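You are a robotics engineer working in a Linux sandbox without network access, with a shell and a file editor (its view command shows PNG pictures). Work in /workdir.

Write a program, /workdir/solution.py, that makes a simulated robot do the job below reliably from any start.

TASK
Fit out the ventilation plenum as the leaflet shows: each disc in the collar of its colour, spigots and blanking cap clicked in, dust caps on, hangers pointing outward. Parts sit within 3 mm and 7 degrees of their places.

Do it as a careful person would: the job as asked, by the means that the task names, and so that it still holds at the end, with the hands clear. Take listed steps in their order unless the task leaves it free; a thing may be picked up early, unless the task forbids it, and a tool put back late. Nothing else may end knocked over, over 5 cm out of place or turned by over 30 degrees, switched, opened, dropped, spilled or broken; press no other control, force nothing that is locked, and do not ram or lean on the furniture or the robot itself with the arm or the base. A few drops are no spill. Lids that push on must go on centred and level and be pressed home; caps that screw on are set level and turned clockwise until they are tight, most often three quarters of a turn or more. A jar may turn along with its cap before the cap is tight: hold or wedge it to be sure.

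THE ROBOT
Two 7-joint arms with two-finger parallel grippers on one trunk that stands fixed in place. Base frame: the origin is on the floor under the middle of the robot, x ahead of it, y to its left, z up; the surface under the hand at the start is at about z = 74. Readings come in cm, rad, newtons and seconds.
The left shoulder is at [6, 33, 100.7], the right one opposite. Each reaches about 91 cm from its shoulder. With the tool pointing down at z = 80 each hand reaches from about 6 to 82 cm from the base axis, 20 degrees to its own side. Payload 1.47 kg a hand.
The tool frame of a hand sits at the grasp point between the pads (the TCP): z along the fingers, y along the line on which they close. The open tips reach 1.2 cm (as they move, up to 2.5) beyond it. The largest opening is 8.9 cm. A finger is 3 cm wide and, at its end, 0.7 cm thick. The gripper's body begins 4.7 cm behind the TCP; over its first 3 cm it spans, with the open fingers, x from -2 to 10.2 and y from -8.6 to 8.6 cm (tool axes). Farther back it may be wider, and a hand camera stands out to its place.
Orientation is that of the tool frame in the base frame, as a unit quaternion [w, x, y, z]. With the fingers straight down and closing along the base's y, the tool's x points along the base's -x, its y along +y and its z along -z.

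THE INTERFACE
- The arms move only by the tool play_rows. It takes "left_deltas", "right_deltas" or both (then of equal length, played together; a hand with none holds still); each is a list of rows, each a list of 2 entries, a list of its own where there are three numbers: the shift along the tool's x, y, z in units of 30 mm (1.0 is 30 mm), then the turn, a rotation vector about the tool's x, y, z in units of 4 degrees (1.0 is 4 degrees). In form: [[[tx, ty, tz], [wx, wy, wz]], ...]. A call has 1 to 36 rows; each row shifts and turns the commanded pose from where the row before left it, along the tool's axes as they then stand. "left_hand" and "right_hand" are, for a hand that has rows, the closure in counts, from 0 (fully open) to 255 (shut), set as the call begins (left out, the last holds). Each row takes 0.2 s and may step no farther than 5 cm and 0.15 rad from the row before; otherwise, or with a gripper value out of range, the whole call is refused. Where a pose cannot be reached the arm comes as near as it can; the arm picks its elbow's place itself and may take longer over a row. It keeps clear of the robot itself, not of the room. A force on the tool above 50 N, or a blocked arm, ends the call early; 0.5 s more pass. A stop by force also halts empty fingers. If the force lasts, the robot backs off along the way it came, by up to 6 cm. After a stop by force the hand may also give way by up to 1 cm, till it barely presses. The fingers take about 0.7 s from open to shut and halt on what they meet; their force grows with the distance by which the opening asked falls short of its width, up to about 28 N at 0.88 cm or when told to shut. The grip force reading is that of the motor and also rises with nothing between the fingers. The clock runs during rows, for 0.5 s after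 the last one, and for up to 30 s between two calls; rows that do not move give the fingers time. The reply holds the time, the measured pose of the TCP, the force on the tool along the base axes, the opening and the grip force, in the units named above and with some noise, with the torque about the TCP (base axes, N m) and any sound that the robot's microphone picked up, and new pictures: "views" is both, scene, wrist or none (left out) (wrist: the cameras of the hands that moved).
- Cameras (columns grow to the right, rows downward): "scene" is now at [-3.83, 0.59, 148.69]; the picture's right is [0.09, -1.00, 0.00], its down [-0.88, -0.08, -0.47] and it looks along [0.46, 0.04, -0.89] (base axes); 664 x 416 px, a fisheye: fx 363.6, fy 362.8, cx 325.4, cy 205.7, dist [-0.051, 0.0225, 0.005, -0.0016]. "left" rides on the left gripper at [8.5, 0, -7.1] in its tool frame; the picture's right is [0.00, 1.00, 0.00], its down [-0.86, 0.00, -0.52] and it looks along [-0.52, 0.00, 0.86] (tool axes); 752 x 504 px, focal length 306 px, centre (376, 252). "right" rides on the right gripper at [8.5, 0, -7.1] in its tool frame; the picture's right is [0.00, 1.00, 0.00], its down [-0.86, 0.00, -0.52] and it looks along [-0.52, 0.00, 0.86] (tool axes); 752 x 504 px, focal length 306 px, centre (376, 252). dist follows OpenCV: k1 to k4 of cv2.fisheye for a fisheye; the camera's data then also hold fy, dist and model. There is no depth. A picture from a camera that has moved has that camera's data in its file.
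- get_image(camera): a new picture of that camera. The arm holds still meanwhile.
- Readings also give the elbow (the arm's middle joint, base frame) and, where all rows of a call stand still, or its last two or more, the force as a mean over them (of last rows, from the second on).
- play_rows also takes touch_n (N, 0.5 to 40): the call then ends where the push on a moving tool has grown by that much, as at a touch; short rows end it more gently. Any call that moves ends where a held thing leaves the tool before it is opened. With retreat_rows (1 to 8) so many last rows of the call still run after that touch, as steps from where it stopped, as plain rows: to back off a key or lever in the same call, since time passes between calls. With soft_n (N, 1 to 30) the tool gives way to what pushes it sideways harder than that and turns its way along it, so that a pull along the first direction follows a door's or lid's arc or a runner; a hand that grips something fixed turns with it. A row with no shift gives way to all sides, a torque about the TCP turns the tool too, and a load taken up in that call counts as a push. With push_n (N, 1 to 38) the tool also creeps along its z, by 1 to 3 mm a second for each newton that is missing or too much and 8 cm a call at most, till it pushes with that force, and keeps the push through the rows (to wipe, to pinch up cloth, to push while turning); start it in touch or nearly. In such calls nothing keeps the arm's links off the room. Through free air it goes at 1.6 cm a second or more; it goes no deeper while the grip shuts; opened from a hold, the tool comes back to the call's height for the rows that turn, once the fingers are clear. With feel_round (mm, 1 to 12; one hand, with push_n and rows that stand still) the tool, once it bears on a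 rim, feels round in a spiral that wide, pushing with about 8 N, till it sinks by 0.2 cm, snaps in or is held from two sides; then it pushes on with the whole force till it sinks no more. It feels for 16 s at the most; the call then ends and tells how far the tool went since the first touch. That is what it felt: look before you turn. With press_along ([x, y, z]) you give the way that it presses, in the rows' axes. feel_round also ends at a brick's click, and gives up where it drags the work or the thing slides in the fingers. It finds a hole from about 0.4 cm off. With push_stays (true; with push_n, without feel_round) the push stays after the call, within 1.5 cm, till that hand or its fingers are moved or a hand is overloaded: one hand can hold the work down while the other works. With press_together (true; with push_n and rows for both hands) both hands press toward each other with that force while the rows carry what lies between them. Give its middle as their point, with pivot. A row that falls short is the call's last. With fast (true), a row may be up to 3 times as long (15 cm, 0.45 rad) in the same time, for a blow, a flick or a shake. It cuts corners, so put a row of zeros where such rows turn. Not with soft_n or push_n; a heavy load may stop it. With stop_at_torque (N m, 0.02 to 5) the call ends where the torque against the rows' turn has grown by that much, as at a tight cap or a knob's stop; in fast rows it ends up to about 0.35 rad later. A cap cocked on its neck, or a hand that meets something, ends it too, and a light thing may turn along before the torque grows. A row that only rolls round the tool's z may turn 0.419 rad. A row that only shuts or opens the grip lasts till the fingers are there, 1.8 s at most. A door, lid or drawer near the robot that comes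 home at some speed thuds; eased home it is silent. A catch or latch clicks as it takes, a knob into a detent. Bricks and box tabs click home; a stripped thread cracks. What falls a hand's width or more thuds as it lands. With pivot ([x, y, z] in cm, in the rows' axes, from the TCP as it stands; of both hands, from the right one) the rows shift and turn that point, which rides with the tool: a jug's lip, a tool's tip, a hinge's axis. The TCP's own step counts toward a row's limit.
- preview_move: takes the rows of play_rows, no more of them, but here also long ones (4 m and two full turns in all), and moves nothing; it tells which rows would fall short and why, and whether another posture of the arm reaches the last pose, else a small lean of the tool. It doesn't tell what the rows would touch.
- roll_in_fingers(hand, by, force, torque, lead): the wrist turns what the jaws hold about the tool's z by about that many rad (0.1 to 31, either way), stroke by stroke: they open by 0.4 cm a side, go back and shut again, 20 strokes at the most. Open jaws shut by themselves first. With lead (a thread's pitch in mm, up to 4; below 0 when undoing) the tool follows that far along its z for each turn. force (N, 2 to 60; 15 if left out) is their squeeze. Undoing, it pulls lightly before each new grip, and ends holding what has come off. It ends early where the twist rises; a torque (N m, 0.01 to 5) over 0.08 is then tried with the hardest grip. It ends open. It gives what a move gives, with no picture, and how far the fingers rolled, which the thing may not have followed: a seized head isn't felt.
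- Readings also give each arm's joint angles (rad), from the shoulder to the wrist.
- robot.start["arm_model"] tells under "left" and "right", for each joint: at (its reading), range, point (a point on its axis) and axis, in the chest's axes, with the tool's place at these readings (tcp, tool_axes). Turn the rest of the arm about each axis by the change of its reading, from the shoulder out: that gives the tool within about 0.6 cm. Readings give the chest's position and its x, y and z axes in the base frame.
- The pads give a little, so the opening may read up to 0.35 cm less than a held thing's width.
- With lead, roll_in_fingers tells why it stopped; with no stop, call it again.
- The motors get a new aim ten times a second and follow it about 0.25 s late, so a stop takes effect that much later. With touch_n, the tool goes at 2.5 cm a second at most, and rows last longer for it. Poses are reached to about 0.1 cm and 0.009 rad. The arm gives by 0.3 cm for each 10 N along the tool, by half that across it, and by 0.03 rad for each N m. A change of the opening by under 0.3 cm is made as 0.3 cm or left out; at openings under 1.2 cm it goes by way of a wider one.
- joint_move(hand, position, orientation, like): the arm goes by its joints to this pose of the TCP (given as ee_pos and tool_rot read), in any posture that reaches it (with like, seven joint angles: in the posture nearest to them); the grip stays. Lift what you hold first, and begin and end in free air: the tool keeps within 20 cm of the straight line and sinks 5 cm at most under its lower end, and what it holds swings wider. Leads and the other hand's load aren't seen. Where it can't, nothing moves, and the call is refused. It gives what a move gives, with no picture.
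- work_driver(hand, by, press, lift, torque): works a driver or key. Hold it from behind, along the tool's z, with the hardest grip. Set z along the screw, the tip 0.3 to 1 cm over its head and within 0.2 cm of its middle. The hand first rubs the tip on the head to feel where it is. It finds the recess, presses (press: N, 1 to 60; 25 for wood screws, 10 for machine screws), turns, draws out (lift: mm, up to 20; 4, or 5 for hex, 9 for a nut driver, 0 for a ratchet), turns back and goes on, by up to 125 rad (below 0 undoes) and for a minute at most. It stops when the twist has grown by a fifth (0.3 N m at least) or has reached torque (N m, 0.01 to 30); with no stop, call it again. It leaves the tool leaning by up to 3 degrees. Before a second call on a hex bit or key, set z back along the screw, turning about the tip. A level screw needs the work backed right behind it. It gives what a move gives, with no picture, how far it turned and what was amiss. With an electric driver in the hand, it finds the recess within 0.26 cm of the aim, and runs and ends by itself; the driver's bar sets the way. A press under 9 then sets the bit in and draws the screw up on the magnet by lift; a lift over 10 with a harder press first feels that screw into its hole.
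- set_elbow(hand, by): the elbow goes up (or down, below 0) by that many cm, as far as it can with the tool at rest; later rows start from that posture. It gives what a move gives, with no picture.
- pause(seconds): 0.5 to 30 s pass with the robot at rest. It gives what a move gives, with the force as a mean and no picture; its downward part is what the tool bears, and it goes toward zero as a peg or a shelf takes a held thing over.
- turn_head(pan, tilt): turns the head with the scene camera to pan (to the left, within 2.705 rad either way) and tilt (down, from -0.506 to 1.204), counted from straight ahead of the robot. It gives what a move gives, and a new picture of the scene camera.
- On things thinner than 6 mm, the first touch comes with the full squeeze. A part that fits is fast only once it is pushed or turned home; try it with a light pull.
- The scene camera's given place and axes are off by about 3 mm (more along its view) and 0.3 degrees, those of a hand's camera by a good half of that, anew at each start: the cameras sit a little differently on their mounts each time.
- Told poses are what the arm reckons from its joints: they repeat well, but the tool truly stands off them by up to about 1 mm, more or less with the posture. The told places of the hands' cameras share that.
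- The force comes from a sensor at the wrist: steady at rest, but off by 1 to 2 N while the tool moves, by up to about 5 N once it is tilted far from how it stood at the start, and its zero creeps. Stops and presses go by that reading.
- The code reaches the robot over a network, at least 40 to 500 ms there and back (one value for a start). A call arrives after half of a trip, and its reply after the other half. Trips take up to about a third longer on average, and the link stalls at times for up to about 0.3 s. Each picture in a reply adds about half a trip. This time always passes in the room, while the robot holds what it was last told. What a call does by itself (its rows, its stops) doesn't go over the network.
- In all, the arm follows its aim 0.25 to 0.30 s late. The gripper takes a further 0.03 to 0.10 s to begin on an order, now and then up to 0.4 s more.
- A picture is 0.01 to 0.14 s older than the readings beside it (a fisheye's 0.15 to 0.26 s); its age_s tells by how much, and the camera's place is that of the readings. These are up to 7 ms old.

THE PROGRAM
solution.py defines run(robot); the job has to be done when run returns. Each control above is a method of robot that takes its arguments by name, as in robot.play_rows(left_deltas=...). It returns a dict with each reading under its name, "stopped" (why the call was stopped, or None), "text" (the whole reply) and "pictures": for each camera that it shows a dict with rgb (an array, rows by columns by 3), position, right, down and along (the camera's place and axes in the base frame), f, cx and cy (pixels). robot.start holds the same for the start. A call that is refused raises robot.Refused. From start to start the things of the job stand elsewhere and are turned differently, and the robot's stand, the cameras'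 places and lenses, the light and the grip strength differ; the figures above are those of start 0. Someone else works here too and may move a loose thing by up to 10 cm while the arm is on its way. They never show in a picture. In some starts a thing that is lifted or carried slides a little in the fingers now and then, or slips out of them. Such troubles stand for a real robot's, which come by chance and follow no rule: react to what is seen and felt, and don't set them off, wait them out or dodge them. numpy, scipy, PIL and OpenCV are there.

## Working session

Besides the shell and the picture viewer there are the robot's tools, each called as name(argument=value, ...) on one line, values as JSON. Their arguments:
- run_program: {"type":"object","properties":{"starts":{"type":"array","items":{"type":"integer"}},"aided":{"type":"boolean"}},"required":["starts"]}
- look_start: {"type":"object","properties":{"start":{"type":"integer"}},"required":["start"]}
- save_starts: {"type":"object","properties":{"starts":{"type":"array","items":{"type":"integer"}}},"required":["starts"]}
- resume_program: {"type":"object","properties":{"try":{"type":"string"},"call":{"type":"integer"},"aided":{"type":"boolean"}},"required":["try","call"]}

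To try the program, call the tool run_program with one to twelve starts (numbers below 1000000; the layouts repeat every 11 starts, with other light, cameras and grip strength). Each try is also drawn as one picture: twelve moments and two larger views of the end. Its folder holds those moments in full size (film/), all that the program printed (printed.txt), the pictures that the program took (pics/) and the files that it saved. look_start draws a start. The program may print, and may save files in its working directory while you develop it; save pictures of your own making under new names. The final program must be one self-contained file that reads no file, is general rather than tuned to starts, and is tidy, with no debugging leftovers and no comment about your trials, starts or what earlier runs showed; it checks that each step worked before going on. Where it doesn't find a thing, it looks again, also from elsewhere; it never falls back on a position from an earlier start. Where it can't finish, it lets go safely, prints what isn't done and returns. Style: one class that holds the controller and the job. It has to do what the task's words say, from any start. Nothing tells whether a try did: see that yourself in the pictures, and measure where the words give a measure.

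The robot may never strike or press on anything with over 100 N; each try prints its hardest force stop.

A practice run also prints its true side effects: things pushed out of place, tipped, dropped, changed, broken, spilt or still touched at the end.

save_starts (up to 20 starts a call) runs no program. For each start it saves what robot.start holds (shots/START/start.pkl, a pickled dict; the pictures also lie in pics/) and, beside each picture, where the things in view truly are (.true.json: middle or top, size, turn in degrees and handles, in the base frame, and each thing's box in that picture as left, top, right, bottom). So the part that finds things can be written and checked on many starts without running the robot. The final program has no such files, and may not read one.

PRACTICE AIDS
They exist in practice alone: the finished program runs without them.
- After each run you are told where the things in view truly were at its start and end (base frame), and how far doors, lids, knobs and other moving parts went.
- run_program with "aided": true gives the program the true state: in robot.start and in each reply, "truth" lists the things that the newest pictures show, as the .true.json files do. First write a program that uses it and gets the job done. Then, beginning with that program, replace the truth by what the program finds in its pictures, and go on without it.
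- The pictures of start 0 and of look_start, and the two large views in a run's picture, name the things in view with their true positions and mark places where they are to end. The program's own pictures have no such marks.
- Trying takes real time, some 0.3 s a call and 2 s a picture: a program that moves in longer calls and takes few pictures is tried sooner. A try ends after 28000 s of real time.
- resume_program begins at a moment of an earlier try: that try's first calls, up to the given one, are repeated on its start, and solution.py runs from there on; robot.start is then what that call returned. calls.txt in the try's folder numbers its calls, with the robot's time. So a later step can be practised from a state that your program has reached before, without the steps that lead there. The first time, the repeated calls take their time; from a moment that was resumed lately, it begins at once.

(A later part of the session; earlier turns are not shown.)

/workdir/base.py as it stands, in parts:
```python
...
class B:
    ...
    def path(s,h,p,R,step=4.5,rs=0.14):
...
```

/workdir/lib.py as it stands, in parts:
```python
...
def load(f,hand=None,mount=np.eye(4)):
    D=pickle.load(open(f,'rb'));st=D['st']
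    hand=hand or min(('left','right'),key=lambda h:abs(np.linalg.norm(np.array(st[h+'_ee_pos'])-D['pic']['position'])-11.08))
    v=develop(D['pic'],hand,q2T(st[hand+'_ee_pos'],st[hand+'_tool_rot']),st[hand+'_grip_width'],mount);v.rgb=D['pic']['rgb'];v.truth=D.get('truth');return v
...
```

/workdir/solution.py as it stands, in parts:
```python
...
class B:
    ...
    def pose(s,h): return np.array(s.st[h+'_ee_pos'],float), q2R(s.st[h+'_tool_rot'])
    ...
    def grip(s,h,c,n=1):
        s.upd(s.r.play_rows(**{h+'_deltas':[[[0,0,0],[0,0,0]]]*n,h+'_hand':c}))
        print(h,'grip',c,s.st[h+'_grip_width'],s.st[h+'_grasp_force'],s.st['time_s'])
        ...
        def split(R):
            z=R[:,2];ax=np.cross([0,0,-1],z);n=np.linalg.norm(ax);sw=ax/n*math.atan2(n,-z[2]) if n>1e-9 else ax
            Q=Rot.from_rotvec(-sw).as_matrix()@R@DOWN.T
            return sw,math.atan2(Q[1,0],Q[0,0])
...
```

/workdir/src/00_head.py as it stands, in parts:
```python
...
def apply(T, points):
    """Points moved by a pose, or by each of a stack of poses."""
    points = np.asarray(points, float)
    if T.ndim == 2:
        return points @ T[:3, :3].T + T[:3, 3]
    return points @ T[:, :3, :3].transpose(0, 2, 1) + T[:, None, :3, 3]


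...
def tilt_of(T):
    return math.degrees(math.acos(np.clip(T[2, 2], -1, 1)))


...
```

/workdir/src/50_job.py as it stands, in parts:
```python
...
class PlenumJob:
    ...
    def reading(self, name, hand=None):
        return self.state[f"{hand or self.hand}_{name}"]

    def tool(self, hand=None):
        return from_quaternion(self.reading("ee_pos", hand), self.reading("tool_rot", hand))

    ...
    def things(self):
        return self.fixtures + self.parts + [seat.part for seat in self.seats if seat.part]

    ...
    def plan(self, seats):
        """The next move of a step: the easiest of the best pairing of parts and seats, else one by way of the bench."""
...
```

```bash
cd /workdir && head -c 29000 src/50_job.py
```

```text
# ---------------------------------------------------------------- the job

STILL = [[0, 0, 0], [0, 0, 0]]
CLEARANCE, TALLEST_PART = 2.0, 5.5
MARGINS = ((0.3, np.inf), (0.6, 1.5), (1.2, 0.5))  # room beside the hand, and the cost of not having it
SIGHTED = 0.42  # the share of a thing's outline that has to show


class PlenumJob:
    """The controller and the job. A step that fails raises RuntimeError; the job then looks again and goes on."""

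    def __init__(self, robot):
        self.robot, self.state = robot, dict(robot.start)
        self.arms = {hand: arm_model(robot.start, hand) for hand in SIDES}
        self.mounts = {hand: np.eye(4) for hand in SIDES}
        self.hand, self.held = "left", None
        self.plenum, self.bench, self.bench_levels = None, None, {}
        self.fixtures, self.parts, self.seats, self.views, self.shunned = [], [], [], [], []

    # ------------------------------------------------------------ moving

    def call(self, control, **arguments):
        reply = getattr(self.robot, control)(**arguments)
        self.state.update(reply)
        return reply

    def reading(self, name, hand=None):
        return self.state[f"{hand or self.hand}_{name}"]

    def tool(self, hand=None):
        return from_quaternion(self.reading("ee_pos", hand), self.reading("tool_rot", hand))

    def holds(self, grip):
        return abs(self.reading("grip_width") - grip.width) < 0.4

    def play(self, rows, opening=None, **options):
        """Play rows with the working hand; gives the last reply."""
        if opening is not None:
            options[self.hand + "_hand"] = int(np.clip(round((FULL_OPENING - opening) / 0.035), 0, 255))
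        for first in range(0, len(rows), 36):
            reply = self.call("play_rows", **{self.hand + "_deltas": rows[first:first + 36]}, **options)
            if self.held and not self.holds(self.held.grip):
                self.held = None
                raise RuntimeError("the part left the fingers")
            if reply["stopped"]:
                break
        return reply

    def follow(self, ways, opening=None):
        """Go along some ways through free air."""
        poses = [T for way in ways for T in eased(way)]
        rows = [row_between(A, B) for A, B in zip([self.tool()] + poses, poses)]
        stopped = self.play(rows or [STILL], opening, fast=True)["stopped"]
        if stopped:
            raise RuntimeError(stopped)

    def move(self, goal):
        self.follow([way_between(self.tool(), goal)])

    def safe_levels(self, tools, opening):
        """The heights at which these poses keep the hand, and what it holds, clear of everything."""
        narrow, wide = sorted((self.reading("grip_width"), opening or self.reading("grip_width")))
        points = hand_points(math.floor(narrow), math.ceil(wide))
        if self.held:
            points = np.vstack([points, apply(self.held.in_hand, self.held.part.body.corners)])
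        floor = np.float32(BENCH_HEIGHT + (TALLEST_PART if self.fixtures else LEAFLET_TOP))
        return tools[:, 2, 3] + CLEARANCE - headroom(widened(height_map(self.things(), floor), CLEARANCE), tools, points)

    def raised(self, tools, opening=None):
        """These poses, each raised as far as it needs to be clear of everything."""
        tools = np.array(tools)
        tools[:, 2, 3] = np.maximum(tools[:, 2, 3], self.safe_levels(tools, opening))
        return tools

    def travel(self, goal, opening=None):
        """Go straight up, across over all that stands between, and straight down to the goal."""
        start, arm = self.tool(), self.arms[self.hand]
        roll = postures(arm, goal[None])[0][0, 6] - self.reading("joint angles")[6]
        way = way_between(start, goal, roll * arm.roll_sense)
        way = arched(way, self.safe_levels(way, opening))
        if opening and way[0, 2, 3] > start[2, 3] + 1:
            self.move(way[0])
        self.follow([way_between(self.tool(), way[0]), way, way_between(way[-1], goal)], opening)

    def lower(self, goal, force):
        """Go slowly to the goal, ending at a touch; gives how far above it the tool ended."""
        start = self.tool()
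        way = way_between(start, goal, count=2 + int(np.linalg.norm((goal - start)[:3, 3]) / 0.45))
        self.play([row_between(A, B) for A, B in zip(way, way[1:])], touch_n=force)
        return self.tool()[2, 3] - goal[2, 3]

    def push(self, force, rows=6, **options):
        """Push straight down; gives whether a click was heard."""
        reply = self.play([STILL] * rows, push_n=force, press_along=(-self.tool()[2, :3]).tolist(), **options)
        return any(line.startswith("heard") and ("snap" in line or "click" in line)
                   for line in reply["text"].splitlines())

    def set_opening(self, opening):
        self.play([STILL], opening)

    def park(self):
        """Take the working hand up and aside, with its elbow up again."""
        goal = pose((31, 38 * SIDES[self.hand], 111)) @ spin("z", 180) @ DOWN
        self.travel(goal)
        if abs(self.reading("joint angles")[2]) > 0.3:
            self.call("joint_move", hand=self.hand, position=goal[:3, 3].tolist(), orientation=quaternion_of(goal),
                      like=postures(self.arms[self.hand], goal[None])[0][0].tolist())

    def use(self, hand):
        """Make a hand the working one."""
        if hand != self.hand or abs(self.reading("joint angles")[2]) > 0.7:
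            self.park()
        self.hand = hand

    # ------------------------------------------------------------ looking

    def things(self):
        return self.fixtures + self.parts + [seat.part for seat in self.seats if seat.part]

    def view_from(self, picture, hand):
        view = develop(picture, hand, self.tool(hand), self.reading("grip_width", hand), self.mounts[hand])
        if hand in self.bench_levels:
            sort_colours(view, self.bench_levels[hand])
        return view

    def look(self):
        return self.view_from(self.call("get_image", camera=self.hand)["pictures"][self.hand], self.hand)

    def look_at(self, point, turn=0, distance=44):
        """Views of a point, one or none, from above and facing the shoulder, or turned so far from that."""
        arm = self.arms[self.hand]
        inward = arm.points[0] - point
        heading = pose(point) @ spin("z", math.degrees(math.atan2(inward[1], inward[0])) + turn)
        back = DOWN @ pose(-CAMERA) @ spin("y", -CAMERA_SLANT) @ pose(-distance * UP) @ spin("y", CAMERA_SLANT)
        tools = self.raised([heading @ spin("y", CAMERA_SLANT - slant) @ back
                             for slant in (16, 28, 5, 40, -5, -15, -25)], FULL_OPENING)
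        reachable = tools[np.isfinite(self.reach_costs(self.hand, tools))]
        if not len(reachable):
            return []
        self.travel(reachable[0], FULL_OPENING)
        return [self.look()]

    def find_workplace(self):
        """Find the plenum, set the cameras right by it, and map the bench with all that is on it."""
        views = [self.view_from(self.robot.start["pictures"][hand], hand) for hand in SIDES]
        self.hand = "right"
        self.park()
        for turn in (0, 60, -60):
            for hand, side in SIDES.items():
                self.use(hand)
                views += [view for x in (70, 50, 28) for view in self.look_at((x, 12 * side, BENCH_HEIGHT), turn)]
                self.bench_levels[hand] = bench_level([view for view in views if view.hand == hand])
            for view in views:
                sort_colours(view, self.bench_levels[view.hand])
            T = find_plenum(views)
            if T is not None:
                break
        else:
            raise RuntimeError("the plenum is not in sight")
        for hand in reversed(SIDES):
            self.use(hand)
            views += self.look_at(apply(T, (0, 0, LID)), 80 * SIDES[hand], 34)
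            views += [view for x in (12, -16) for view in self.look_at(apply(T, (x, 42 * SIDES[hand], 0)))]
        T, self.mounts = calibrate(views, T, self.mounts)
        self.plenum, self.bench = Record(body=PLENUM, pose=T), find_bench(views, T)
        leaflet = find_leaflet(views, self.bench, self.plenum)
        self.fixtures = [self.plenum] + ([] if leaflet is None else [Record(body=LEAFLET_ROOM, pose=leaflet)])
        self.fixtures += [Record(body=RACK, pose=rack) for rack, support in find_things(
            views, RACK_KIND, "wood", grown(self.bench, -3), T[2, 3], self.fixtures)[:1] if support > 0.25]
        self.list_seats(collar_colours(views, T))
        self.take_stock(views, self.bench)

    def list_seats(self, colours):
        def add(name, colour, place, heading):
            T = self.plenum.pose @ pose((*place, KINDS[name].seat)) @ spin("z", heading)
            self.seats.append(Record(name=name, colour=colour, pose=T, part=None))
        for side in SIDES.values():
            add("hanger", "grey", (0, 13.85 * side), 90 * side)
        for place, colour in zip(COLLARS, colours):
            stack = {"disc": colour, "spigot": "grey", "dust cap": "red"}
            for name, shade in ({"blanking cap": "black"} if colour == "black" else stack).items():
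                add(name, shade, place, 90)

    def missing(self, name, colour):
        """How many parts of a sort are still needed beyond those that are known."""
        def count(items):
            return sum((item.name, item.colour) == (name, colour) for item in items)
        return count(seat for seat in self.seats if not seat.part) - count(self.parts)

    def take_stock(self, views, area):
        """Find anew the loose parts in an area; the grey ones last, as they are the hardest to tell."""
        self.parts = [part for part in self.parts if not lookup(area, cells_of(apply(part.pose, part.body.middle)))]
        area = grown(area, 4) & grown(self.bench, -1)
        sorts = [("disc", colour) for colour in DISC_COLOURS]
        for name, colour in sorts + [("dust cap", "red"), ("spigot", "grey"), ("blanking cap", "black"), ("hanger", "grey")]:
            if not self.missing(name, colour):
                continue
            kind = KINDS[name]
            for T, support in find_things(views, kind, colour, area, self.plenum.pose[2, 3], self.things()):
                middle = apply(T, kind.body.middle)
                apart = all(np.linalg.norm(apply(part.pose, part.body.middle) - middle) > 3 for part in self.parts)
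                if apart and self.missing(name, colour) and support > (SIGHTED if colour == "grey" else 0.3):
                    self.parts.append(Record(name=name, colour=colour, kind=kind, body=kind.body, pose=T))

    def look_around(self, place):
        """Look from three sides at the bench around a place, and take stock there."""
        point = np.r_[place[:2], BENCH_HEIGHT]
        views = [view for turn in (-70, 0, 70) for view in self.look_at(point, turn, 36)]
        if len(views) > 1:
            self.take_stock(views, around(point, 16))

    def search_bench(self, turn):
        """Look over the whole bench and take stock."""
        views = []
        for hand in sorted(SIDES, key=lambda hand: hand != self.hand):
            self.use(hand)
            for x, y in ((-18, 14), (14, 14), (14, 42), (-18, 42)):
                views += self.look_at(apply(self.plenum.pose, (x, y * SIDES[hand], 0)), turn * SIDES[hand], 40)
        self.take_stock(views, self.bench)

    # ------------------------------------------------------------ planning

    def reach_costs(self, hand, tools):
        across = -SIDES[hand] * tools[:, 1, 3]
        return strain(self.arms[hand], tools) + np.where(across < 30, (across - 10).clip(min=0) / 12, np.inf)

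    def site(self, T, part=None, seat=None):
        """A pose for a part, with height maps of what stands around it; walls may stand beyond the bench."""
        ground = np.where(grown(self.bench, 4), self.plenum.pose[2, 3], 200).astype(np.float32)
        ground[:, :self.bench.any(0).argmax()] = BENCH_HEIGHT
        heights = height_map([thing for thing in self.things() if thing is not part], ground, T)
        return Record(pose=T, part=part, seat=seat, maps=[widened(heights, margin) for margin, _ in MARGINS], costs={})

    def efforts(self, site, hand, grip):
        """The cost of each of a grip's tool poses at a site; infinite where the hand has no room or no reach."""
        if (hand, id(grip)) not in site.costs:
            tools = (site.pose @ grip.tools).reshape(-1, 4, 4)
            costs = np.where(tools[:, 2, 2] < -0.2, 0, np.inf)
            for heights, (_, cost) in zip(site.maps, MARGINS):
                left = np.isfinite(costs)
                costs[left] += np.where(headroom(heights, tools[left], hand_points(grip.width, grip.opening)) < 0.12, cost, 0)
            for height in (0, 11):
                left = np.isfinite(costs)
                costs[left] += self.reach_costs(hand, lifted(tools[left], height)) / 2
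            for tool in self.shunned:
                costs += 3 * (np.linalg.norm(tools - tool, axis=(1, 2)) < 1)
            site.costs[hand, id(grip)] = costs.reshape(grip.tools.shape[:2])
        return site.costs[hand, id(grip)]

    def route(self, source, target, grips, hands=SIDES):
        """The easiest hand and grasp for taking a part from one site to another."""
        best = Record(cost=np.inf)
        for hand, grip in itertools.product(hands, grips):
            turning = np.linalg.norm((source.pose @ grip.tools - self.tool(hand))[..., :3, :3], axis=(2, 3))
            taking = self.efforts(source, hand, grip) + 0.3 * turning
            if np.isinf(taking).all():
                continue
            leaving = self.efforts(target, hand, grip)
            costs = taking.min(1) + leaving.min(1) + grip.costs + 0.4 * (hand != self.hand)
            choice = costs.argmin()
            if costs[choice] < best.cost:
                taken, left = (grip.tools[choice, each[choice].argmin()] for each in (taking, leaving))
                best = Record(cost=costs[choice], hand=hand, grip=grip, grasp=taken, source=source, target=target,
                              goal=target.pose @ left @ inverse(taken))
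        return best

    def free_spots(self):
        """Places with room for a part, the handiest for both hands first."""
        taken = (height_map(self.things(), np.float32(0)) > 0) | ~self.bench
        room = cv2.distanceTransform((~taken).astype(np.uint8), cv2.DIST_L2, 3) * CELL
        spots = grid(np.arange(28, 70), np.arange(-45, 46), [self.plenum.pose[2, 3]])
        spots = spots[lookup(room, cells_of(spots)) > 5.5]
        merit = 3 * lookup(room, cells_of(spots)).clip(max=9) - np.hypot(spots[:, 0] - 44, spots[:, 1] / 1.5)
        spots = spots[np.argsort(-merit)]
        while len(spots):
            yield spots[0]
            spots = spots[np.linalg.norm(spots - spots[0], axis=1) > 6]

    def detour(self, source, targets, grips, hands=SIDES):
        """The easiest way to set a part down on the bench so that a hand can take it on to one of the targets."""
        kind, best = source.part.kind, Record(cost=np.inf)
        maps = self.site(np.eye(4), source.part).maps
        for tried, spot in enumerate(self.free_spots()):
            if tried >= (3 if best.cost < np.inf else 10):
                break
            for rest in kind.lays:
                stop = Record(pose=pose(spot) @ rest, seat=None, maps=maps, costs={})
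                onward = min(self.route(stop, target, kind.grips[:1]).cost for target in targets)
                if onward < best.cost:
                    plan = self.route(source, stop, grips, hands)
                    plan.cost += onward
                    best = min(best, plan, key=lambda plan: plan.cost)
        return best

    def plan(self, seats):
        """The next move of a step: the easiest of the best pairing of parts and seats, else one by way of the bench."""
        targets = [self.site(seat.pose, seat=seat) for seat in seats]
        sources = [self.site(part.pose, part) for part in self.parts if part.name == seats[0].name]
        plans = [[self.route(source, target, source.part.kind.grips[:1] if source.part.colour == target.seat.colour else [])
                  for target in targets] for source in sources]
        pairing = min(itertools.permutations(range(len(targets)), len(sources)),
                      key=lambda order: sum(min(row[i].cost, 20) for row, i in zip(plans, order)))
        best = min((row[i] for row, i in zip(plans, pairing)), key=lambda plan: plan.cost)
        for source in sources:
            if best.cost > 8:
                own = [target for target in targets if target.seat.colour == source.part.colour]
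                best = min(best, self.detour(source, own, source.part.kind.grips), key=lambda plan: plan.cost)
        if best.cost == np.inf:
            raise RuntimeError("there is no way to take the part")
        return best

    # ------------------------------------------------------------ handling parts

    def locate(self, part):
        """Measure a loose part from close by."""
        views, others = [self.look()], [thing for thing in self.things() if thing is not part]
        frame = pose(apply(part.pose, part.body.middle))
        T = best_match(views, part.body, part.pose, frame, grid([0], [0], span(30, 5)),
                       grid(span(0.6, 0.1), span(0.6, 0.1), [0]), others)
        part.pose, support = fit(views, part.body, T, part.kind.slack, others)
        if support < SIGHTED:
            raise RuntimeError("the part is not where it was")

    def pick(self, plan):
        """Take the plan's part; gives the plan as the close look has changed it."""
        part = plan.source.part
        self.use(plan.hand)
        self.trouble = apply(part.pose, part.body.middle)
        stand_off = lifted(part.pose @ plan.grasp @ pose(-4 * UP), 6)
        self.travel(self.raised([stand_off], plan.grip.opening)[0], plan.grip.opening)
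        self.locate(part)
        plan = self.route(self.site(part.pose, part), plan.target, [plan.grip], [plan.hand])
        if plan.cost == np.inf:
            raise RuntimeError("there is no room for the fingers")
        tool = part.pose @ plan.grasp
        self.travel(lifted(tool, 5))
        blocked = self.lower(tool, 6) > 0.35
        if not blocked:
            self.set_opening(0)
        if blocked or not self.holds(plan.grip):
            self.shunned.append(tool)
            self.set_opening(plan.grip.opening)
            raise RuntimeError("something is in the fingers' way" if blocked else "the fingers missed the part")
        in_hand = inverse(self.tool()) @ part.pose
        in_hand = pose(in_hand[:3, 3] * (1, 0, 1), inverse(plan.grasp)[:3, :3])
        self.parts = [other for other in self.parts if other is not part]
        self.held, self.trouble = Record(part=part, grip=plan.grip, in_hand=in_hand), None
        return plan

    def measure_held(self, view):
        """See how the part sits in the fingers; it may have slid between the pads."""
        body, pads = self.held.part.body, view.tool @ pose(1.5 * UP)
        T = best_match([view], body, view.tool @ self.held.in_hand, pads, grid([0], span(20, 5), [0]),
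                       grid(span(1.5, 0.15), [0], span(1.5, 0.15)))
        T, support = fit([view], body, T, (0.2, 0.01, 0.2, 0.1, 0.3, 0.3), frame=pads)
        if support > SIGHTED:
            self.held.in_hand = inverse(view.tool) @ T

    def let_go(self):
        """Open the fingers and rise; gives the part with the pose in which it was left."""
        held, self.held = self.held, None
        held.part.pose = self.tool() @ held.in_hand
        self.set_opening(held.grip.opening)
        self.move(lifted(self.tool(), 10))
        return held.part

    def set_down(self, goal):
        """Put the held part on the bench."""
        self.travel(self.raised([lifted(goal, 6) @ inverse(self.held.in_hand)])[0])
        self.measure_held(self.look())
        tool = goal @ inverse(self.held.in_hand)
        self.move(lifted(tool, 4))
        self.lower(lifted(tool, -0.5), 4)
        part = self.let_go()
        part.pose = goal
        self.parts.append(part)

    def put_aside(self, seats):
        """Put the held part where it can be taken anew."""
        part, grip = self.held.part, self.held.grip
        held = Record(width=grip.width, opening=grip.opening, costs=np.zeros(1), tools=np.array(
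            [[spin("z", heading) @ inverse(self.held.in_hand) for heading in range(0, 360, part.kind.period)]]))
        source = Record(pose=self.tool() @ self.held.in_hand, part=part, costs={(self.hand, id(held)): np.zeros(held.tools.shape[:2])})
        source.costs[self.hand, id(held)][0, 1:] = np.inf
        targets = [self.site(seat.pose, seat=seat) for seat in seats if seat.colour == part.colour]
        plan = self.detour(source, targets, [held], [self.hand])
        if plan.cost == np.inf:
            raise RuntimeError("there is no room to put the part down")
        self.set_down(plan.goal)

    def line_up(self, goal):
        """Hold the part over its seat and measure both; gives the tool's pose for the part to be home."""
        kind = self.held.part.kind
        self.travel(self.raised([lifted(goal, kind.entry + 4) @ inverse(self.held.in_hand)])[0])
        view = self.look()
        self.measure_held(view)
        others = self.things()[1:] + [Record(body=kind.body, pose=view.tool @ self.held.in_hand)]
        plenum, _ = fit([view], PLENUM, self.plenum.pose, (0.05, 0.05, 0.005, 0, 0, 0.1), others, goal, (3, 3, 2, 2, 1.5))
        return plenum @ inverse(self.plenum.pose) @ goal @ inverse(self.held.in_hand)

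    def enter(self, home):
        """Lower the part into the mouth of its seat, feeling for it if need be; gives whether it went in."""
        entry = self.held.part.kind.entry

        def inside():
            return self.tool()[2, 3] - home[2, 3] < entry - 0.5
        self.travel(lifted(home, entry + 2.2))
        for force in (4, 8):
            if self.lower(lifted(home, -0.3), force) < 0.7:
                break
        if not inside():
            self.push(10, feel_round=5)
            self.lower(lifted(self.tool(), home[2, 3] - 0.3 - self.tool()[2, 3]), 6)
        return inside()

    def is_fast(self):
        """Try the held part with a light pull."""
        way = way_between(self.tool(), lifted(self.tool(), 0.6), count=13)
        return bool(self.play([row_between(A, B) for A, B in zip(way, way[1:])], touch_n=4)["stopped"])

    def insert(self, seat, goal):
        """Fit the held part in its seat, and check that it is there."""
        kind = self.held.part.kind
        for _ in range(3):
            home = self.line_up(goal)
            if not self.enter(home):
                continue
            clicked = self.push(kind.push)
            if not kind.clicks or clicked or self.push(38, 10) or self.is_fast():
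                break
        else:
            raise RuntimeError("the part does not go home")
        part = self.let_go()
        part.pose = goal
        self.trouble = goal[:3, 3]
        if not self.sits(part, [self.look()]):
            raise RuntimeError("the part is not in its seat")
        seat.part, self.trouble = part, None

    def sits(self, part, views):
        """Whether the views show a part at its place."""
        others = [thing for thing in self.things() if thing is not part]
        T, support = fit(views, part.body, part.pose, (0.1, 0.1, 0.1, 0.5, 0.5, 3), others)
        return support > 0.35 and np.linalg.norm((T - part.pose)[:3, 3]) < 0.4

    # ------------------------------------------------------------ the steps

    def do_step(self, name):
        """Fill all seats of a kind."""
        searches = iter((0, 60, -60))
        for _ in range(25):
            seats = [seat for seat in self.seats if seat.name == name and not seat.part]
            if not seats:
                return
            try:
                if self.held:
                    self.put_aside(seats)
                elif self.trouble is not None:
                    place, self.trouble = self.trouble, None
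                    self.look_around(place)
                elif not any(part.name == name for part in self.parts):
                    self.search_bench(next(searches))
                else:
                    plan = self.pick(self.plan(seats))
                    if plan.target.seat:
                        self.insert(plan.target.seat, plan.goal)
                    else:
                        self.set_down(plan.goal)
            except (RuntimeError, self.robot.Refused) as setback:
                print(f"{name}: {setback}")
                if self.trouble is None and not self.held:
                    self.trouble = self.tool()[:3, 3]
            except StopIteration:
                return

    def run(self):
        self.trouble = None
        self.find_workplace()
        for name in KINDS:
            self.do_step(name)
        self.park()
        left = [f"{seat.colour} {seat.name}" for seat in self.seats if not seat.part]
        print("Not fitted: " + ", ".join(left) if left else "The plenum is fitted out.")


def run(robot):
    PlenumJob(robot).run()
```

View /workdir/start0/pics/000_scene.png

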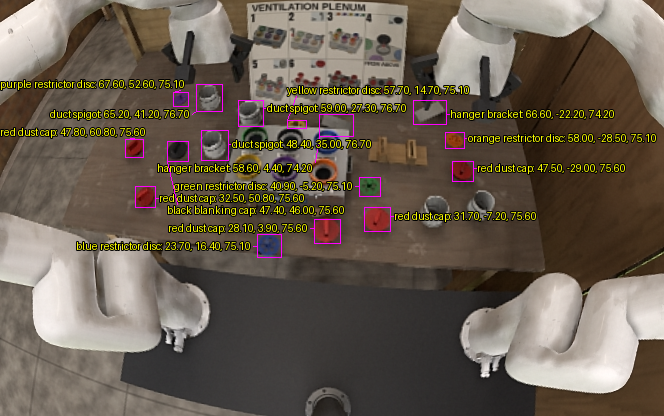

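```bash
cd /workdir && ls runs runs/006_start0 | head -80; cat base.py | head -80; ls v | tail -30; python3 - <<'E'
import json
d=json.load(open('shots/0/pics/000_scene.true.json')) if __import__('os').path.exists('shots/0/pics/000_scene.true.json') else None
print(d if d is None else json.dumps(d)[:3000])
E
```

```text
runs:
002_start1
003_start0
004_start0
005_start0
005_start1
005_start10
005_start2
005_start3
005_start4
005_start5
005_start6
005_start7
005_start8
005_start9
006_start0

runs/006_start0:
black_done.pkl
black_done.png
black_over.pkl
black_over.png
calls.txt
cap_done.pkl
cap_done.png
cap_over.pkl
cap_over.png
disc_done.pkl
disc_done.png
disc_over.pkl
disc_over.png
end1.pkl
end1.png
film
film.png
hang_done.pkl
hang_done.png
hang_in.pkl
hang_in.png
hang_over.pkl
hang_over.png
pics
printed.txt
solution.py
spig2_done.pkl
spig2_done.png
spig2_over.pkl
spig2_over.png
spig_done.pkl
spig_done.png
spig_over.pkl
spig_over.png
import numpy as np, cv2, pickle, math, time
from scipy.spatial.transform import Rotation as Rot

DOWN = np.array([[-1.,0,0],[0,1,0],[0,0,-1]])
CAM_P = np.array([8.5,0,-7.1])
CAM_R = np.array([[0,1,0],[-0.856,0,-0.517],[-0.517,0,0.856]]).T
def Rz(a): return Rot.from_euler('z',a,degrees=True).as_matrix()
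def Ry(a): return Rot.from_euler('y',a,degrees=True).as_matrix()
def Rx(a): return Rot.from_euler('x',a,degrees=True).as_matrix()
def q2R(q): return Rot.from_quat([q[1],q[2],q[3],q[0]]).as_matrix()
def R2q(R):
    q=Rot.from_matrix(R).as_quat(); return [float(q[3]),float(q[0]),float(q[1]),float(q[2])]
class B:
    def __init__(s,robot):
        s.r=robot; s.st=dict(robot.start); s.n=0; s.saved={}
    def upd(s,rep):
        s.st.update(rep); s.rep=rep
        if rep.get('stopped'): print('STOP',rep['stopped'])
        return rep
    def pose(s,h): return np.array(s.st[h+'_ee_pos'],float), q2R(s.st[h+'_tool_rot'])
    def rows(s,p0,R0,p1,R1,step=4.0,rs=0.13):
        rv=Rot.from_matrix(R0.T@R1).as_rotvec()
        n=max(1,int(math.ceil(max(np.linalg.norm(p1-p0)/step,np.linalg.norm(rv)/rs))))
        out=[];R=R0
        for i in range(n):
            out.append([list(map(float,R.T@(p1-p0)/n/3)),list(map(float,np.degrees(rv)/n/4))])
            R=R@Rot.from_rotvec(rv/n).as_matrix()
        return out
    def go(s,h,p,R=None,grip=None,step=4.0,**kw):
        p0,R0=s.pose(h); R=R0 if R is None else R
        rows=s.rows(p0,R0,np.array(p,float),R,step)
        for i in range(0,len(rows),36):
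            a={h+'_deltas':rows[i:i+36]}
            if grip is not None: a[h+'_hand']=grip
            rep=s.upd(s.r.play_rows(**a,**kw))
        p1,R1=s.pose(h)
        print(h,'go',np.round(p,2),'err',np.round(p1-p,2),round(np.degrees(Rot.from_matrix(R.T@R1).magnitude()),2),'F',s.st[h+'_contact_force'],'w',s.st[h+'_grip_width'],'q',np.round(s.st[h+'_joint angles'],2),'t',s.st['time_s'])
        return rep
    def cam_at(s,h,target,dist,az,el):
        # camera looks at target from dist; az: heading of the view; el: angle from straight down
        R=Rz(az)@Ry(-(el-31.1))@DOWN
        along=R@CAM_R[:,2]
        c=np.array(target,float)-dist*along
        return c-R@CAM_P,R
    def snap(s,h,name):
        rep=s.upd(s.r.get_image(camera=h))
        p=rep['pictures'][h]
        pickle.dump(dict(pic=p,truth=rep.get('truth'),st={k:v for k,v in s.st.items() if k not in('pictures','arm_model','truth')}),open(name+'.pkl','wb'))
        cv2.imwrite(name+'.png',p['rgb'][:,:,::-1])
        return p
    def jm(s,h,p,R):
        a=Arm(s.r.start,h);p=np.array(p,float)
        sh=a.pt[0];az=math.atan2(p[1]-sh[1],p[0]-sh[0])*a.ax[0][2]
        q,e=a.ik(p,R,[az,0,0,1.5,0,1.5,0])
        try:
            s.upd(s.r.joint_move(hand=h,position=list(map(float,p)),orientation=R2q(R),like=list(map(float,q))))
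        except s.r.Refused as x:
            print('REFUSED',x,e,q);return False
        p1,R1=s.pose(h)
        print(h,'jm',np.round(p,2),'err',np.round(p1-p,2),round(np.degrees(Rot.from_matrix(R.T@R1).magnitude()),2),'F',s.st[h+'_contact_force'],'q',np.round(q,2),np.round(s.st[h+'_joint angles'],2),'t',s.st['time_s'])
        return True
    def grip(s,h,c,n=1):
        s.upd(s.r.play_rows(**{h+'_deltas':[[[0,0,0],[0,0,0]]]*n,h+'_hand':c}))
        print(h,'grip',c,s.st[h+'_grip_width'],s.st[h+'_grasp_force'],s.st['time_s'])
    def path(s,h,p,R,step=4.5,rs=0.14):
        a=Arm(s.r.start,h);p0,R0=s.pose(h);p=np.array(p,float);q0=np.array(s.st[h+'_joint angles'])
        def split(R):
            z=R[:,2];ax=np.cross([0,0,-1],z);n=np.linalg.norm(ax);sw=ax/n*math.atan2(n,-z[2]) if n>1e-9 else ax
            Q=Rot.from_rotvec(-sw).as_matrix()@R@DOWN.T
            return sw,math.atan2(Q[1,0],Q[0,0])
        s0,y0=split(R0);s1,y1=split(R)
        d=(y1-y0+np.pi)%(2*np.pi)-np.pi
        az=lambda x:math.atan2(x[1]-a.pt[0][1],x[0]-a.pt[0][0])
        j=q0[6]*a.ax[0][2]-(d-(az(p)-az(p0)))
        if abs(j)>np.pi: d+=2*np.pi*np.sign(j)
        n=max(1,int(math.ceil(max(np.linalg.norm(p-p0)/step,(abs(d)+np.linalg.norm(s1-s0))/rs))))
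        P=[(p0+(p-p0)*t,Rot.from_rotvec(s0+(s1-s0)*t).as_matrix()@Rz(np.degrees(y0+d*t))@DOWN) for t in np.linspace(0,1,n+1)]
        return [[list(map(float,A[1].T@(B_[0]-A[0])/3)),list(map(float,np.degrees(rotvec(A[1].T@B_[1]))/4))] for A,B_ in zip(P,P[1:])]
    def mv(s,goals,grips={},**kw):
        rows={h:s.path(h,*g,**({'step':9,'rs':.35} if kw.get('fast') else {})) for h,g in goals.items()};n=max(map(len,rows.values()))
a.png
a0.png
a6.png
b.png
c.png
m_a.png
m_b.png
m_c.png
{"time_s": 0.0, "things": [{"name": "green restrictor disc", "centre": [40.9, -5.2, 75.1], "size": [5.0, 5.0, 2.2], "yaw": -78.0, "tilt": 0, "foot_top_z": [74.0, 76.2], "box": [359, 177, 380, 196]}, {"name": "red dust cap", "centre": [31.7, -7.2, 75.6], "size": [5.8, 5.8, 3.3], "yaw": 161.0, "tilt": 0, "foot_top_z": [74.0, 77.3], "box": [364, 207, 390, 231]}, {"name": "blue restrictor disc", "centre": [23.7, 16.4, 75.1], "size": [5.0, 5.0, 2.2], "yaw": 45.0, "tilt": 0, "foot_top_z": [74.0, 76.2], "box": [257, 234, 281, 257]}, {"name": "red dust cap", "centre": [47.5, -29.0, 75.6], "size": [5.8, 5.8, 3.3], "yaw": -21.0, "tilt": 0, "foot_top_z": [74.0, 77.3], "box": [452, 161, 473, 181]}, {"name": "yellow restrictor disc", "centre": [57.7, 14.7, 75.1], "size": [5.0, 5.0, 2.2], "yaw": -1.0, "tilt": 0, "foot_top_z": [74.0, 76.2], "box": [287, 120, 306, 128]}, {"name": "red dust cap", "centre": [32.5, 50.8, 75.6], "size": [5.8, 5.8, 3.3], "yaw": -40.0, "tilt": 0, "foot_top_z": [74.0, 77.3], "box": [135, 186, 155, 207]}, {"name": "purple restrictor disc", "centre": [67.6, 52.6, 75.1], "size": [5.0, 5.0, 2.2], "yaw": -26.0, "tilt": 0, "foot_top_z": [74.0, 76.2], "box": [173, 92, 188, 106]}, {"name": "red dust cap", "centre": [47.8, 60.8, 75.6], "size": [5.8, 5.8, 3.3], "yaw": -32.0, "tilt": 0, "foot_top_z":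 [74.0, 77.3], "box": [125, 139, 143, 157]}, {"name": "orange restrictor disc", "centre": [58.0, -28.5, 75.1], "size": [5.0, 5.0, 2.2], "yaw": 143.0, "tilt": 0, "foot_top_z": [74.0, 76.2], "box": [445, 132, 464, 148]}, {"name": "red dust cap", "centre": [28.1, 3.9, 75.6], "size": [5.8, 5.8, 3.3], "yaw": 5.0, "tilt": 0, "foot_top_z": [74.0, 77.3], "box": [314, 219, 340, 243]}, {"name": "hanger bracket", "centre": [66.6, -22.2, 74.2], "size": [3.0, 4.0, 8.5], "yaw": -66.0, "tilt": 71, "foot_top_z": [71.4, 77.0], "box": [413, 100, 446, 124]}, {"name": "hanger bracket", "centre": [58.6, 4.4, 74.2], "size": [3.0, 4.0, 8.5], "yaw": 86.0, "tilt": 71, "foot_top_z": [71.4, 77.0], "box": [319, 114, 353, 136]}, {"name": "duct spigot", "centre": [65.2, 41.2, 76.7], "size": [6.1, 6.1, 5.4], "yaw": 56.0, "tilt": 0, "foot_top_z": [74.0, 79.4], "box": [196, 84, 222, 111]}, {"name": "black blanking cap", "centre": [47.4, 46.0, 75.6], "size": [6.0, 6.0, 3.2], "yaw": -10.0, "tilt": 0, "foot_top_z": [74.0, 77.2], "box": [167, 141, 188, 161]}, {"name": "duct spigot", "centre": [59.0, 27.3, 76.7], "size": [6.1, 6.1, 5.4], "yaw": 5.0, "tilt": 0, "foot_top_z": [74.0, 79.4], "box": [238, 100, 263, 126]}, {"name": "duct spigot", "centre": [48.4, 35.0, 76.7], "size": [6.1, 6.1, 5.4], "yaw": -93.0, "tilt": 0, "foot_top_z": [74.0, 79.4], "box": [201, 130, 228, 160]}]}
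```

```bash
cd /workdir && ls runs/006_start0/pics | head; cat runs/006_start0/pics/$(ls runs/006_start0/pics | grep json | sed -n 5p); echo; head -c 1500 runs/006_start0/calls.txt; df -h /workdir | tail -1; sed -n 1,12p runs/006_start0/printed.txt | cut -c1-700; tail -5 runs/006_start0/printed.txt | cut -c1-1500; python3 - <<'E'
import pickle
D=pickle.load(open('/workdir/runs/006_start0/hang_done.pkl','rb'))
print(D['st']['text']);print(D['truth']);print(D['st'].keys())
E
```

```text
000_left.json
000_left.png
000_right.json
000_right.png
000_scene.json
000_scene.png
012_left.json
012_left.png
018_left.json
018_left.png
{"position": [47.38, 22.65, 100.38], "right": [0.0007, -1.0, 0.0003], "down": [-0.8573, -0.0005, 0.5148], "along": [-0.5148, -0.0006, -0.8573], "f": 305.8, "cx": 376.0, "cy": 252.0, "age_s": 0.12}
1 4.0 s joint_move
2 7.7 s joint_move
3 9.5 s play_rows
4 11.5 s play_rows
5 12.6 s play_rows
6 14.3 s play_rows
7 16.2 s play_rows
8 17.6 s play_rows
9 18.5 s play_rows
10 18.7 s get_image
11 20.8 s play_rows
12 22.5 s play_rows
13 23.8 s play_rows
14 25.0 s play_rows
15 25.2 s get_image
16 26.4 s play_rows
17 28.5 s play_rows
18 31.1 s play_rows
19 32.4 s play_rows
20 34.1 s play_rows
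21 36.6 s play_rows
22 38.7 s play_rows
23 39.6 s play_rows
24 39.9 s get_image
25 42.1 s play_rows
26 43.8 s play_rows
27 45.7 s play_rows
28 47.5 s play_rows
29 49.2 s play_rows
30 50.9 s play_rows
31 52.9 s play_rows
32 54.0 s play_rows
33 54.2 s get_image
34 55.4 s play_rows
35 57.2 s play_rows
36 58.9 s play_rows
37 60.8 s play_rows
38 62.5 s play_rows
39 64.4 s play_rows
40 65.8 s play_rows
41 67.5 s play_rows
42 67.7 s get_image
43 69.9 s play_rows
44 71.6 s play_rows
45 73.3 s play_rows
46 75.1 s play_rows
47 76.8 s play_rows
48 78.6 s play_rows
49 80.5 s play_rows
50 81.7 s play_rows
51 82.0 s get_image
52 83.4 s play_rows
53 85.7 s play_rows
54 88.2 s play_rows
55 89.5 s play_rows
56 91.4 s play_rows
57 93.7 s play_rows
58 95.8 s play_rows
59 96.8 s play_rows
60 97.0 s get_image
61 98.9 s play_rows
62 100.6 s play_rows
63 102.4 s play_rows
64 104.1 s play_rows
65 105.9 s play_rows
66 107.8 s play_rows
67 109.0 s play_rows
68 109.2 s get_image
69 110.2 s play_rows
70 112.9 s play_rows
71 114.6 s play_rows
72 116.5 s play_rows
73 118.2 s play_rows
74 120.1 s play_rows
75 121.5 s play_r/dev/vda        252G  1.9G   80G   3% /
left jm [ 45.  25. 105.] err [ 0.02  0.01 -0.03] 0.28 F [0.0, 0.0, 0.1] q [ 0.2  -0.27  0.    2.09  0.    1.33  0.2 ] [ 0.21 -0.28 -0.01  2.09 -0.    1.33  0.21] t 4.0
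right jm [ 45. -30. 108.] err [ 0.01 -0.05 -0.02] 0.16 F [0.3, -0.2, 0.3] q [ 0.08 -0.3   0.    2.02  0.    1.42  0.08] [ 0.08 -0.3  -0.    2.02 -0.    1.42  0.08] t 7.7
left mv 5 [57.7 14.7 97. ] err [-0.07 -0.06  0.02] 0.49 w 2.97 q [ 0.3   0.26  0.05  1.7  -0.01  1.19 -1.22] t 9.5
STOP stopped in row 5 (left hand): the force on the tool passed its limit at 50 N (the readings are from after the stop); the commanded pose is now the measured one
left go [57.7  14.7  77.25] err [-0.09 -0.03  0.18] 0.52 F [0.3, 0.3, 2.3] w 2.99 q [ 0.29  0.53  0.05  1.91 -0.04  0.71 -1.2 ] t 11.5
left grip 255 1.24 27.7 12.6
left go [57.7 14.7 97. ] err [-0.05  0.02  0.07] 0.18 F [0.2, -0.1, -0.4] w 1.24 q [ 0.27  0.27  0.08  1.69 -0.02  1.2  -1.21] t 14.3
left mv 5 [38.82 22.67 97.  ] err [ 0.04 -0.01 -0.1 ] 0.43 w 1.24 q [ 0.2  -0.43  0.09  2.45  0.05  1.12  0.26] t 16.2
left go [38.82 22.67 87.75] err [0.02 0.04 0.08] 0.26 F [0.4, 0.0, 0.3] w 1.24 q [ 0.2  -0.3   0.1   2.62  0.04  0.82  0.27] t 17.6
left go [38.82 22.67 87.75] err [ 0.02 -0.05 -0.05] 0.16 F [-0.2, -0.2, 0.1] w 1.24 q [ 0.2  -0.29  0.1   2.62  0.04  0.81  0.27] t 18.5
STOP stopped in row 6 (left hand): the force on the tool changed by as much as was asked; the commanded pose now lies on the row's line, as far along as the tool got
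>> touch0 [38.86 22.62 86.02] [0.0, 0.0, 0.2] 1.24 20.8 | stopped in row 6 (left hand): the force on the tool changed by as much as was asked; the commanded pose now lies on the row's line, as far along as the tool got | ["left joints allow a turn about the tool's z of: [3.491, -3.491]", 'stops so far: 1, the hardest at 50 N', "stopped in row 6 (left hand): the force on the tool changed by as much as was asked; the commanded pose now lies on the row's line, as far along as the tool got"] ['stopped', 'text', 'time_s', "left joints allow a turn about the tool's z of", 'chest position', 'chest axes', 'head pan, tilt', 'stops so far', 'stopped in row 6 (left hand)', 'truth', 'pictures']
>> open [42.59 27.67 87.96] [0.8, -0.2, 0.8] 5.57 165.4 | None | ["right joints allow a turn about the tool's z of: [1.396, -6.109]", 'stops so far: 1, the hardest at 50 N'] 
right go [42.59 27.67 95.96] err [-0.15 -0.1  -0.96] 0.72 F [0.7, -0.2, -0.1] w 5.57 q [0.9  0.49 0.09 1.68 0.93 0.48 1.8 ] t 166.6
right go [ 42.59  27.67 100.  ] err [0.07 0.02 0.04] 0.16 F [0.9, 0.3, 0.3] w 5.57 q [0.92 0.43 0.04 1.63 0.83 0.56 1.92] t 168.0
right mv 7 [ 40 -30 108] err [-0.13  0.    0.01] 0.62 w 5.57 q [ 0.62 -0.53 -0.4   2.16 -0.19  1.46  0.29] t 170.1
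left mv 4 [46.49 29.86 96.82] err [-0.05 -0.14  0.  ] 0.38 w 6.65 q [ 0.1  -0.11 -0.13  2.15  0.2   1.24  0.95] t 171.7
taken
[{'name': 'green restrictor disc', 'centre': [40.9, -5.2, 75.1], 'size': [5.0, 5.0, 2.2], 'yaw': -78.0, 'tilt': 0, 'foot_top_z': [74.0, 76.2]}, {'name': 'red dust cap', 'centre': [31.7, -7.2, 75.6], 'size': [5.8, 5.8, 3.3], 'yaw': 161.0, 'tilt': 0, 'foot_top_z': [74.0, 77.3]}, {'name': 'blue restrictor disc', 'centre': [23.7, 16.4, 75.1], 'size': [5.0, 5.0, 2.2], 'yaw': 45.0, 'tilt': 0, 'foot_top_z': [74.0, 76.2]}, {'name': 'red dust cap', 'centre': [47.5, -29.0, 75.6], 'size': [5.8, 5.8, 3.3], 'yaw': -21.0, 'tilt': 0, 'foot_top_z': [74.0, 77.3]}, {'name': 'yellow restrictor disc', 'centre': [38.8, 22.6, 82.6], 'size': [5.0, 5.0, 2.2], 'yaw': 89.0, 'tilt': 0, 'foot_top_z': [81.5, 83.7]}, {'name': 'red dust cap', 'centre': [38.8, 22.5, 87.8], 'size': [5.8, 5.8, 3.3], 'yaw': -90.0, 'tilt': 0, 'foot_top_z': [86.1, 89.4]}, {'name': 'purple restrictor disc', 'centre': [67.6, 52.6, 75.1], 'size': [5.0, 5.0, 2.2], 'yaw': -26.0, 'tilt': 0, 'foot_top_z': [74.0, 76.2]}, {'name': 'red dust cap', 'centre': [47.8, 60.8, 75.6], 'size': [5.8, 5.8, 3.3], 'yaw': -32.0, 'tilt': 0, 'foot_top_z': [74.0, 77.3]}, {'name': 'orange restrictor disc', 'centre': [58.0, -28.5, 75.1], 'size': [5.0, 5.0, 2.2], 'yaw': 143.0, 'tilt': 0, 'foot_top_z': [74.0, 76.2]}, {'name': 'red dust cap', 'centre': [28.1, 3.9, 75.6], 'size': [5.8, 5.8, 3.3], 'yaw': 5.0, 'tilt': 0, 'foot_top_z': [74.0, 77.3]}, {'name': 'hanger bracket', 'centre': [42.5, 29.5, 81.2], 'size': [3.0, 4.0, 8.5], 'yaw': 90.0, 'tilt': 2, 'foot_top_z': [76.9, 85.5]}, {'name': 'hanger bracket', 'centre': [58.6, 4.4, 74.2], 'size': [3.0, 4.0, 8.5], 'yaw': 86.0, 'tilt': 71, 'foot_top_z': [71.4, 77.0]}, {'name': 'duct spigot',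 'centre': [65.2, 41.2, 76.7], 'size': [6.1, 6.1, 5.4], 'yaw': 56.0, 'tilt': 0, 'foot_top_z': [74.0, 79.4]}, {'name': 'black blanking cap', 'centre': [47.0, 14.0, 83.5], 'size': [6.0, 6.0, 3.2], 'yaw': -90.0, 'tilt': 0, 'foot_top_z': [81.9, 85.1]}, {'name': 'duct spigot', 'centre': [47.0, 22.5, 84.6], 'size': [6.1, 6.1, 5.4], 'yaw': -78.0, 'tilt': 0, 'foot_top_z': [81.9, 87.3]}, {'name': 'duct spigot', 'centre': [38.8, 22.5, 84.6], 'size': [6.1, 6.1, 5.4], 'yaw': -92.0, 'tilt': 0, 'foot_top_z': [81.9, 87.3]}]
dict_keys(['stopped', 'text', 'time_s', 'left_ee_pos', 'left_tool_rot', 'left_contact_force', 'left_ft_torque', 'left_grip_width', 'left_grasp_force', 'left_joint angles', 'left_elbow', 'right_ee_pos', 'right_tool_rot', 'right_contact_force', 'right_ft_torque', 'right_grip_width', 'right_grasp_force', 'right_joint angles', 'right_elbow', 'chest position', 'chest axes', 'head pan, tilt', "left joints allow a turn about the tool's z of", 'stops so far', 'stopped in row 5 (left hand)', 'left_mean force', 'right_mean force', 'taken', 'stopped in row 6 (left hand)', 'stopped in row 7 (left hand)', 'heard', 'the left tool went since the first touch', "right joints allow a turn about the tool's z of", 'stopped in row 6 (right hand)'])
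```

```bash
cd /workdir && cat > dbg.py <<'E'


# ======== development only
import pickle, time, os, traceback, resource
np.set_printoptions(precision=2, suppress=True, linewidth=200)
RESUME = None
def yaw_of(T): return math.degrees(math.atan2(T[1, 0], T[0, 0]))
def fmt(T): return f"({T[0,3]:.2f},{T[1,3]:.2f},{T[2,3]:.2f} y{yaw_of(T):.0f} t{tilt_of(T):.1f})"
def brief(x):
    if isinstance(x, np.ndarray): return fmt(x) if x.shape == (4, 4) else str(np.round(x, 2)) if x.size < 8 else f'arr{x.shape}'
    if isinstance(x, Record):
        if hasattr(x, 'cost'): return f"plan({x.cost:.1f}" + (f" {x.hand} {x.source.part.colour} {x.source.part.name} {fmt(x.source.pose)} -> {fmt(x.goal)} {'seat' if x.target.seat else 'VIA'} w{x.grip.width} lean {180-tilt_of(x.source.pose@x.grasp):.0f})" if hasattr(x, 'hand') else ')')
        if hasattr(x, 'name'): return f"{x.colour} {x.name} {fmt(x.pose)}"
        return 'rec'
    if isinstance(x, (list, tuple)): return f'[{len(x)}]'
    if isinstance(x, float): return f'{x:.2f}'
    return str(x)[:60]
_fit = fit
LOG = open('log.txt', 'w', buffering=1)
def fit(views, body, T, slack, *a, **k):
    Q, s = _fit(views, body, T, slack, *a, **k)
    if JOB.stack and JOB.stack[-1] not in ('take_stock', 'find_workplace'): JOB.log(f'fit {fmt(T)} -> {fmt(Q)} sup {s:.2f}')
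    return Q, s
class Debug(PlenumJob):
    n, stack, truth = 0, [], None
    def log(self, s): LOG.write(f"{self.n:4d} {self.state['time_s']:6.1f} {' ' * len(self.stack)}{s}\n")
    def call(self, control, **arguments):
        opts = ' '.join(f'{k}={brief(v)}' for k, v in arguments.items() if k not in ('fast', 'press_along', 'orientation', 'like', 'hand', 'position'))
        try: r = super().call(control, **arguments)
        except self.robot.Refused as x:
            self.log(f'. {control} {opts} REFUSED {x}'); raise
        self.n += 1
        extra = ' | '.join(l[:150] for l in r['text'].splitlines() if l.startswith(('heard', 'stopped', 'the ', 'row ')) or 'short' in l)
        if r.get('truth'): self.truth = r['truth']
        if control == 'get_image':
            pickle.dump(dict(n=self.n, hand=self.hand, tool=self.tool(), opening=self.reading('grip_width'), mounts=self.mounts, levels=self.bench_levels, truth=r.get('truth'), stack=list(self.stack),
                             pic={k: v for k, v in r['pictures'][arguments['camera']].items() if k != 'rgb'}, plenum=self.plenum and self.plenum.pose,
                             held=self.held and (self.held.part.name, self.held.in_hand), things=[(getattr(t, 'name', None), t.pose) for t in self.things()]), META); META.flush()
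        self.log(f". {control[:4]} {opts.replace('_deltas','')} > {self.hand[0]} {self.tool()[:3,3]} F{self.reading('contact_force')} w{self.reading('grip_width')}" + (f" q{np.round(self.reading('joint angles'),1)}" if arguments.get('fast') else '') + f" {extra}")
        return r
    def true_of(self, name, T):
        body = KINDS[name].body; mid = body.middle if name != 'hanger' else np.array([1.5, 0, 4.25]); c = apply(T, mid)
        ts = [t for t in self.truth or [] if name in t['name']]
        if not ts: return ''
        t = min(ts, key=lambda t: np.linalg.norm(c - t['centre'])); per = KINDS[name].period
        return f"TRUE err {c - t['centre']} yaw {(yaw_of(T) - t['yaw'] + per / 2) % per - per / 2:.1f} tilt {tilt_of(T):.1f}/{t['tilt']}"
    def after(self, m, a, out):
        if m == 'locate': self.log(self.true_of(a[0].name, a[0].pose))
        if m == 'measure_held': self.log(f'in_hand {self.held.in_hand[:3,3]} ' + self.true_of(self.held.part.name, a[0].tool @ self.held.in_hand))
        if m == 'sits': self.log(self.true_of(a[0].name, a[0].pose))
        if m == 'take_stock': self.log('parts ' + '; '.join(brief(p) for p in self.parts))
        if m == 'find_workplace': self.log('fixtures ' + ' '.join(fmt(f.pose) for f in self.fixtures))
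        if m in ('find_workplace', 'insert', 'set_down'):
            def strip(p): return p and Record(name=p.name, colour=p.colour, pose=p.pose)
            pickle.dump(dict(n=self.n, arms=self.arms, mounts=self.mounts, hand=self.hand, bench=np.packbits(self.bench), levels=self.bench_levels, fixtures=self.fixtures, parts=[strip(p) for p in self.parts],
                             seats=[Record(**{**vars(s), 'part': strip(s.part)}) for s in self.seats]), open(f'state_{self.n}.pkl', 'wb'))
    def find_workplace(self):
        if not RESUME: return super().find_workplace()
        D = pickle.load(open(RESUME, 'rb'))
        def dress(p): return p and Record(**vars(p), kind=KINDS[p.name], body=KINDS[p.name].body)
        self.n, self.arms, self.mounts, self.hand, self.bench_levels, self.fixtures = (D[k] for k in ('n', 'arms', 'mounts', 'hand', 'levels', 'fixtures'))
        self.bench = np.unpackbits(D['bench']).reshape(MAP_SIZE) > 0; self.plenum = self.fixtures[0]; self.parts = [dress(p) for p in D['parts']]; self.seats = D['seats']
        for s in self.seats: s.part = dress(s.part)
def wrap(m):
    f = getattr(Debug, m)
    def g(self, *a, **k):
        self.log(f"{m}({', '.join(map(brief, a))})"); self.stack.append(m); t0 = time.process_time()
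        try: out = f(self, *a, **k)
        except Exception as x:
            self.stack.pop(); self.log(f'!! {m}: {x!r}'); raise
        self.stack.pop(); dt = time.process_time() - t0
        if out is not None and not isinstance(out, list) or dt > 3: self.log(f'= {m}: {brief(out)} cpu {dt:.1f}')
        self.after(m, a, out)
        return out
    setattr(Debug, m, g)
for m in '''park find_workplace take_stock look_around search_bench plan locate pick measure_held let_go set_down put_aside line_up enter is_fast insert sits do_step
 recover inspect review reseat free_hand'''.split():
    if hasattr(Debug, m): wrap(m)
def run(robot):
    global JOB, META
    META = open('meta.pkl', 'wb'); JOB = Debug(robot)
    try: JOB.run()
    except Exception: print(traceback.format_exc()[-1500:])
    print('t', JOB.state['time_s'], 'calls', JOB.n, 'cpu', round(time.process_time()), 'MB', resource.getrusage(0).ru_maxrss // 1024)
E
cat > mk.sh <<'E'
#!/bin/bash
# mk.sh [final | resume-state-file]
cd /workdir
if [ "$1" = final ]; then cat src/*.py > solution.py; else cat src/*.py dbg.py > solution.py; [ -n "$1" ] && sed -i "s#^RESUME = None#RESUME = '$(realpath $1)'#" solution.py; fi
python3 -m py_compile solution.py && echo built
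E
chmod +x mk.sh && ./mk.sh
```

```text
built
```

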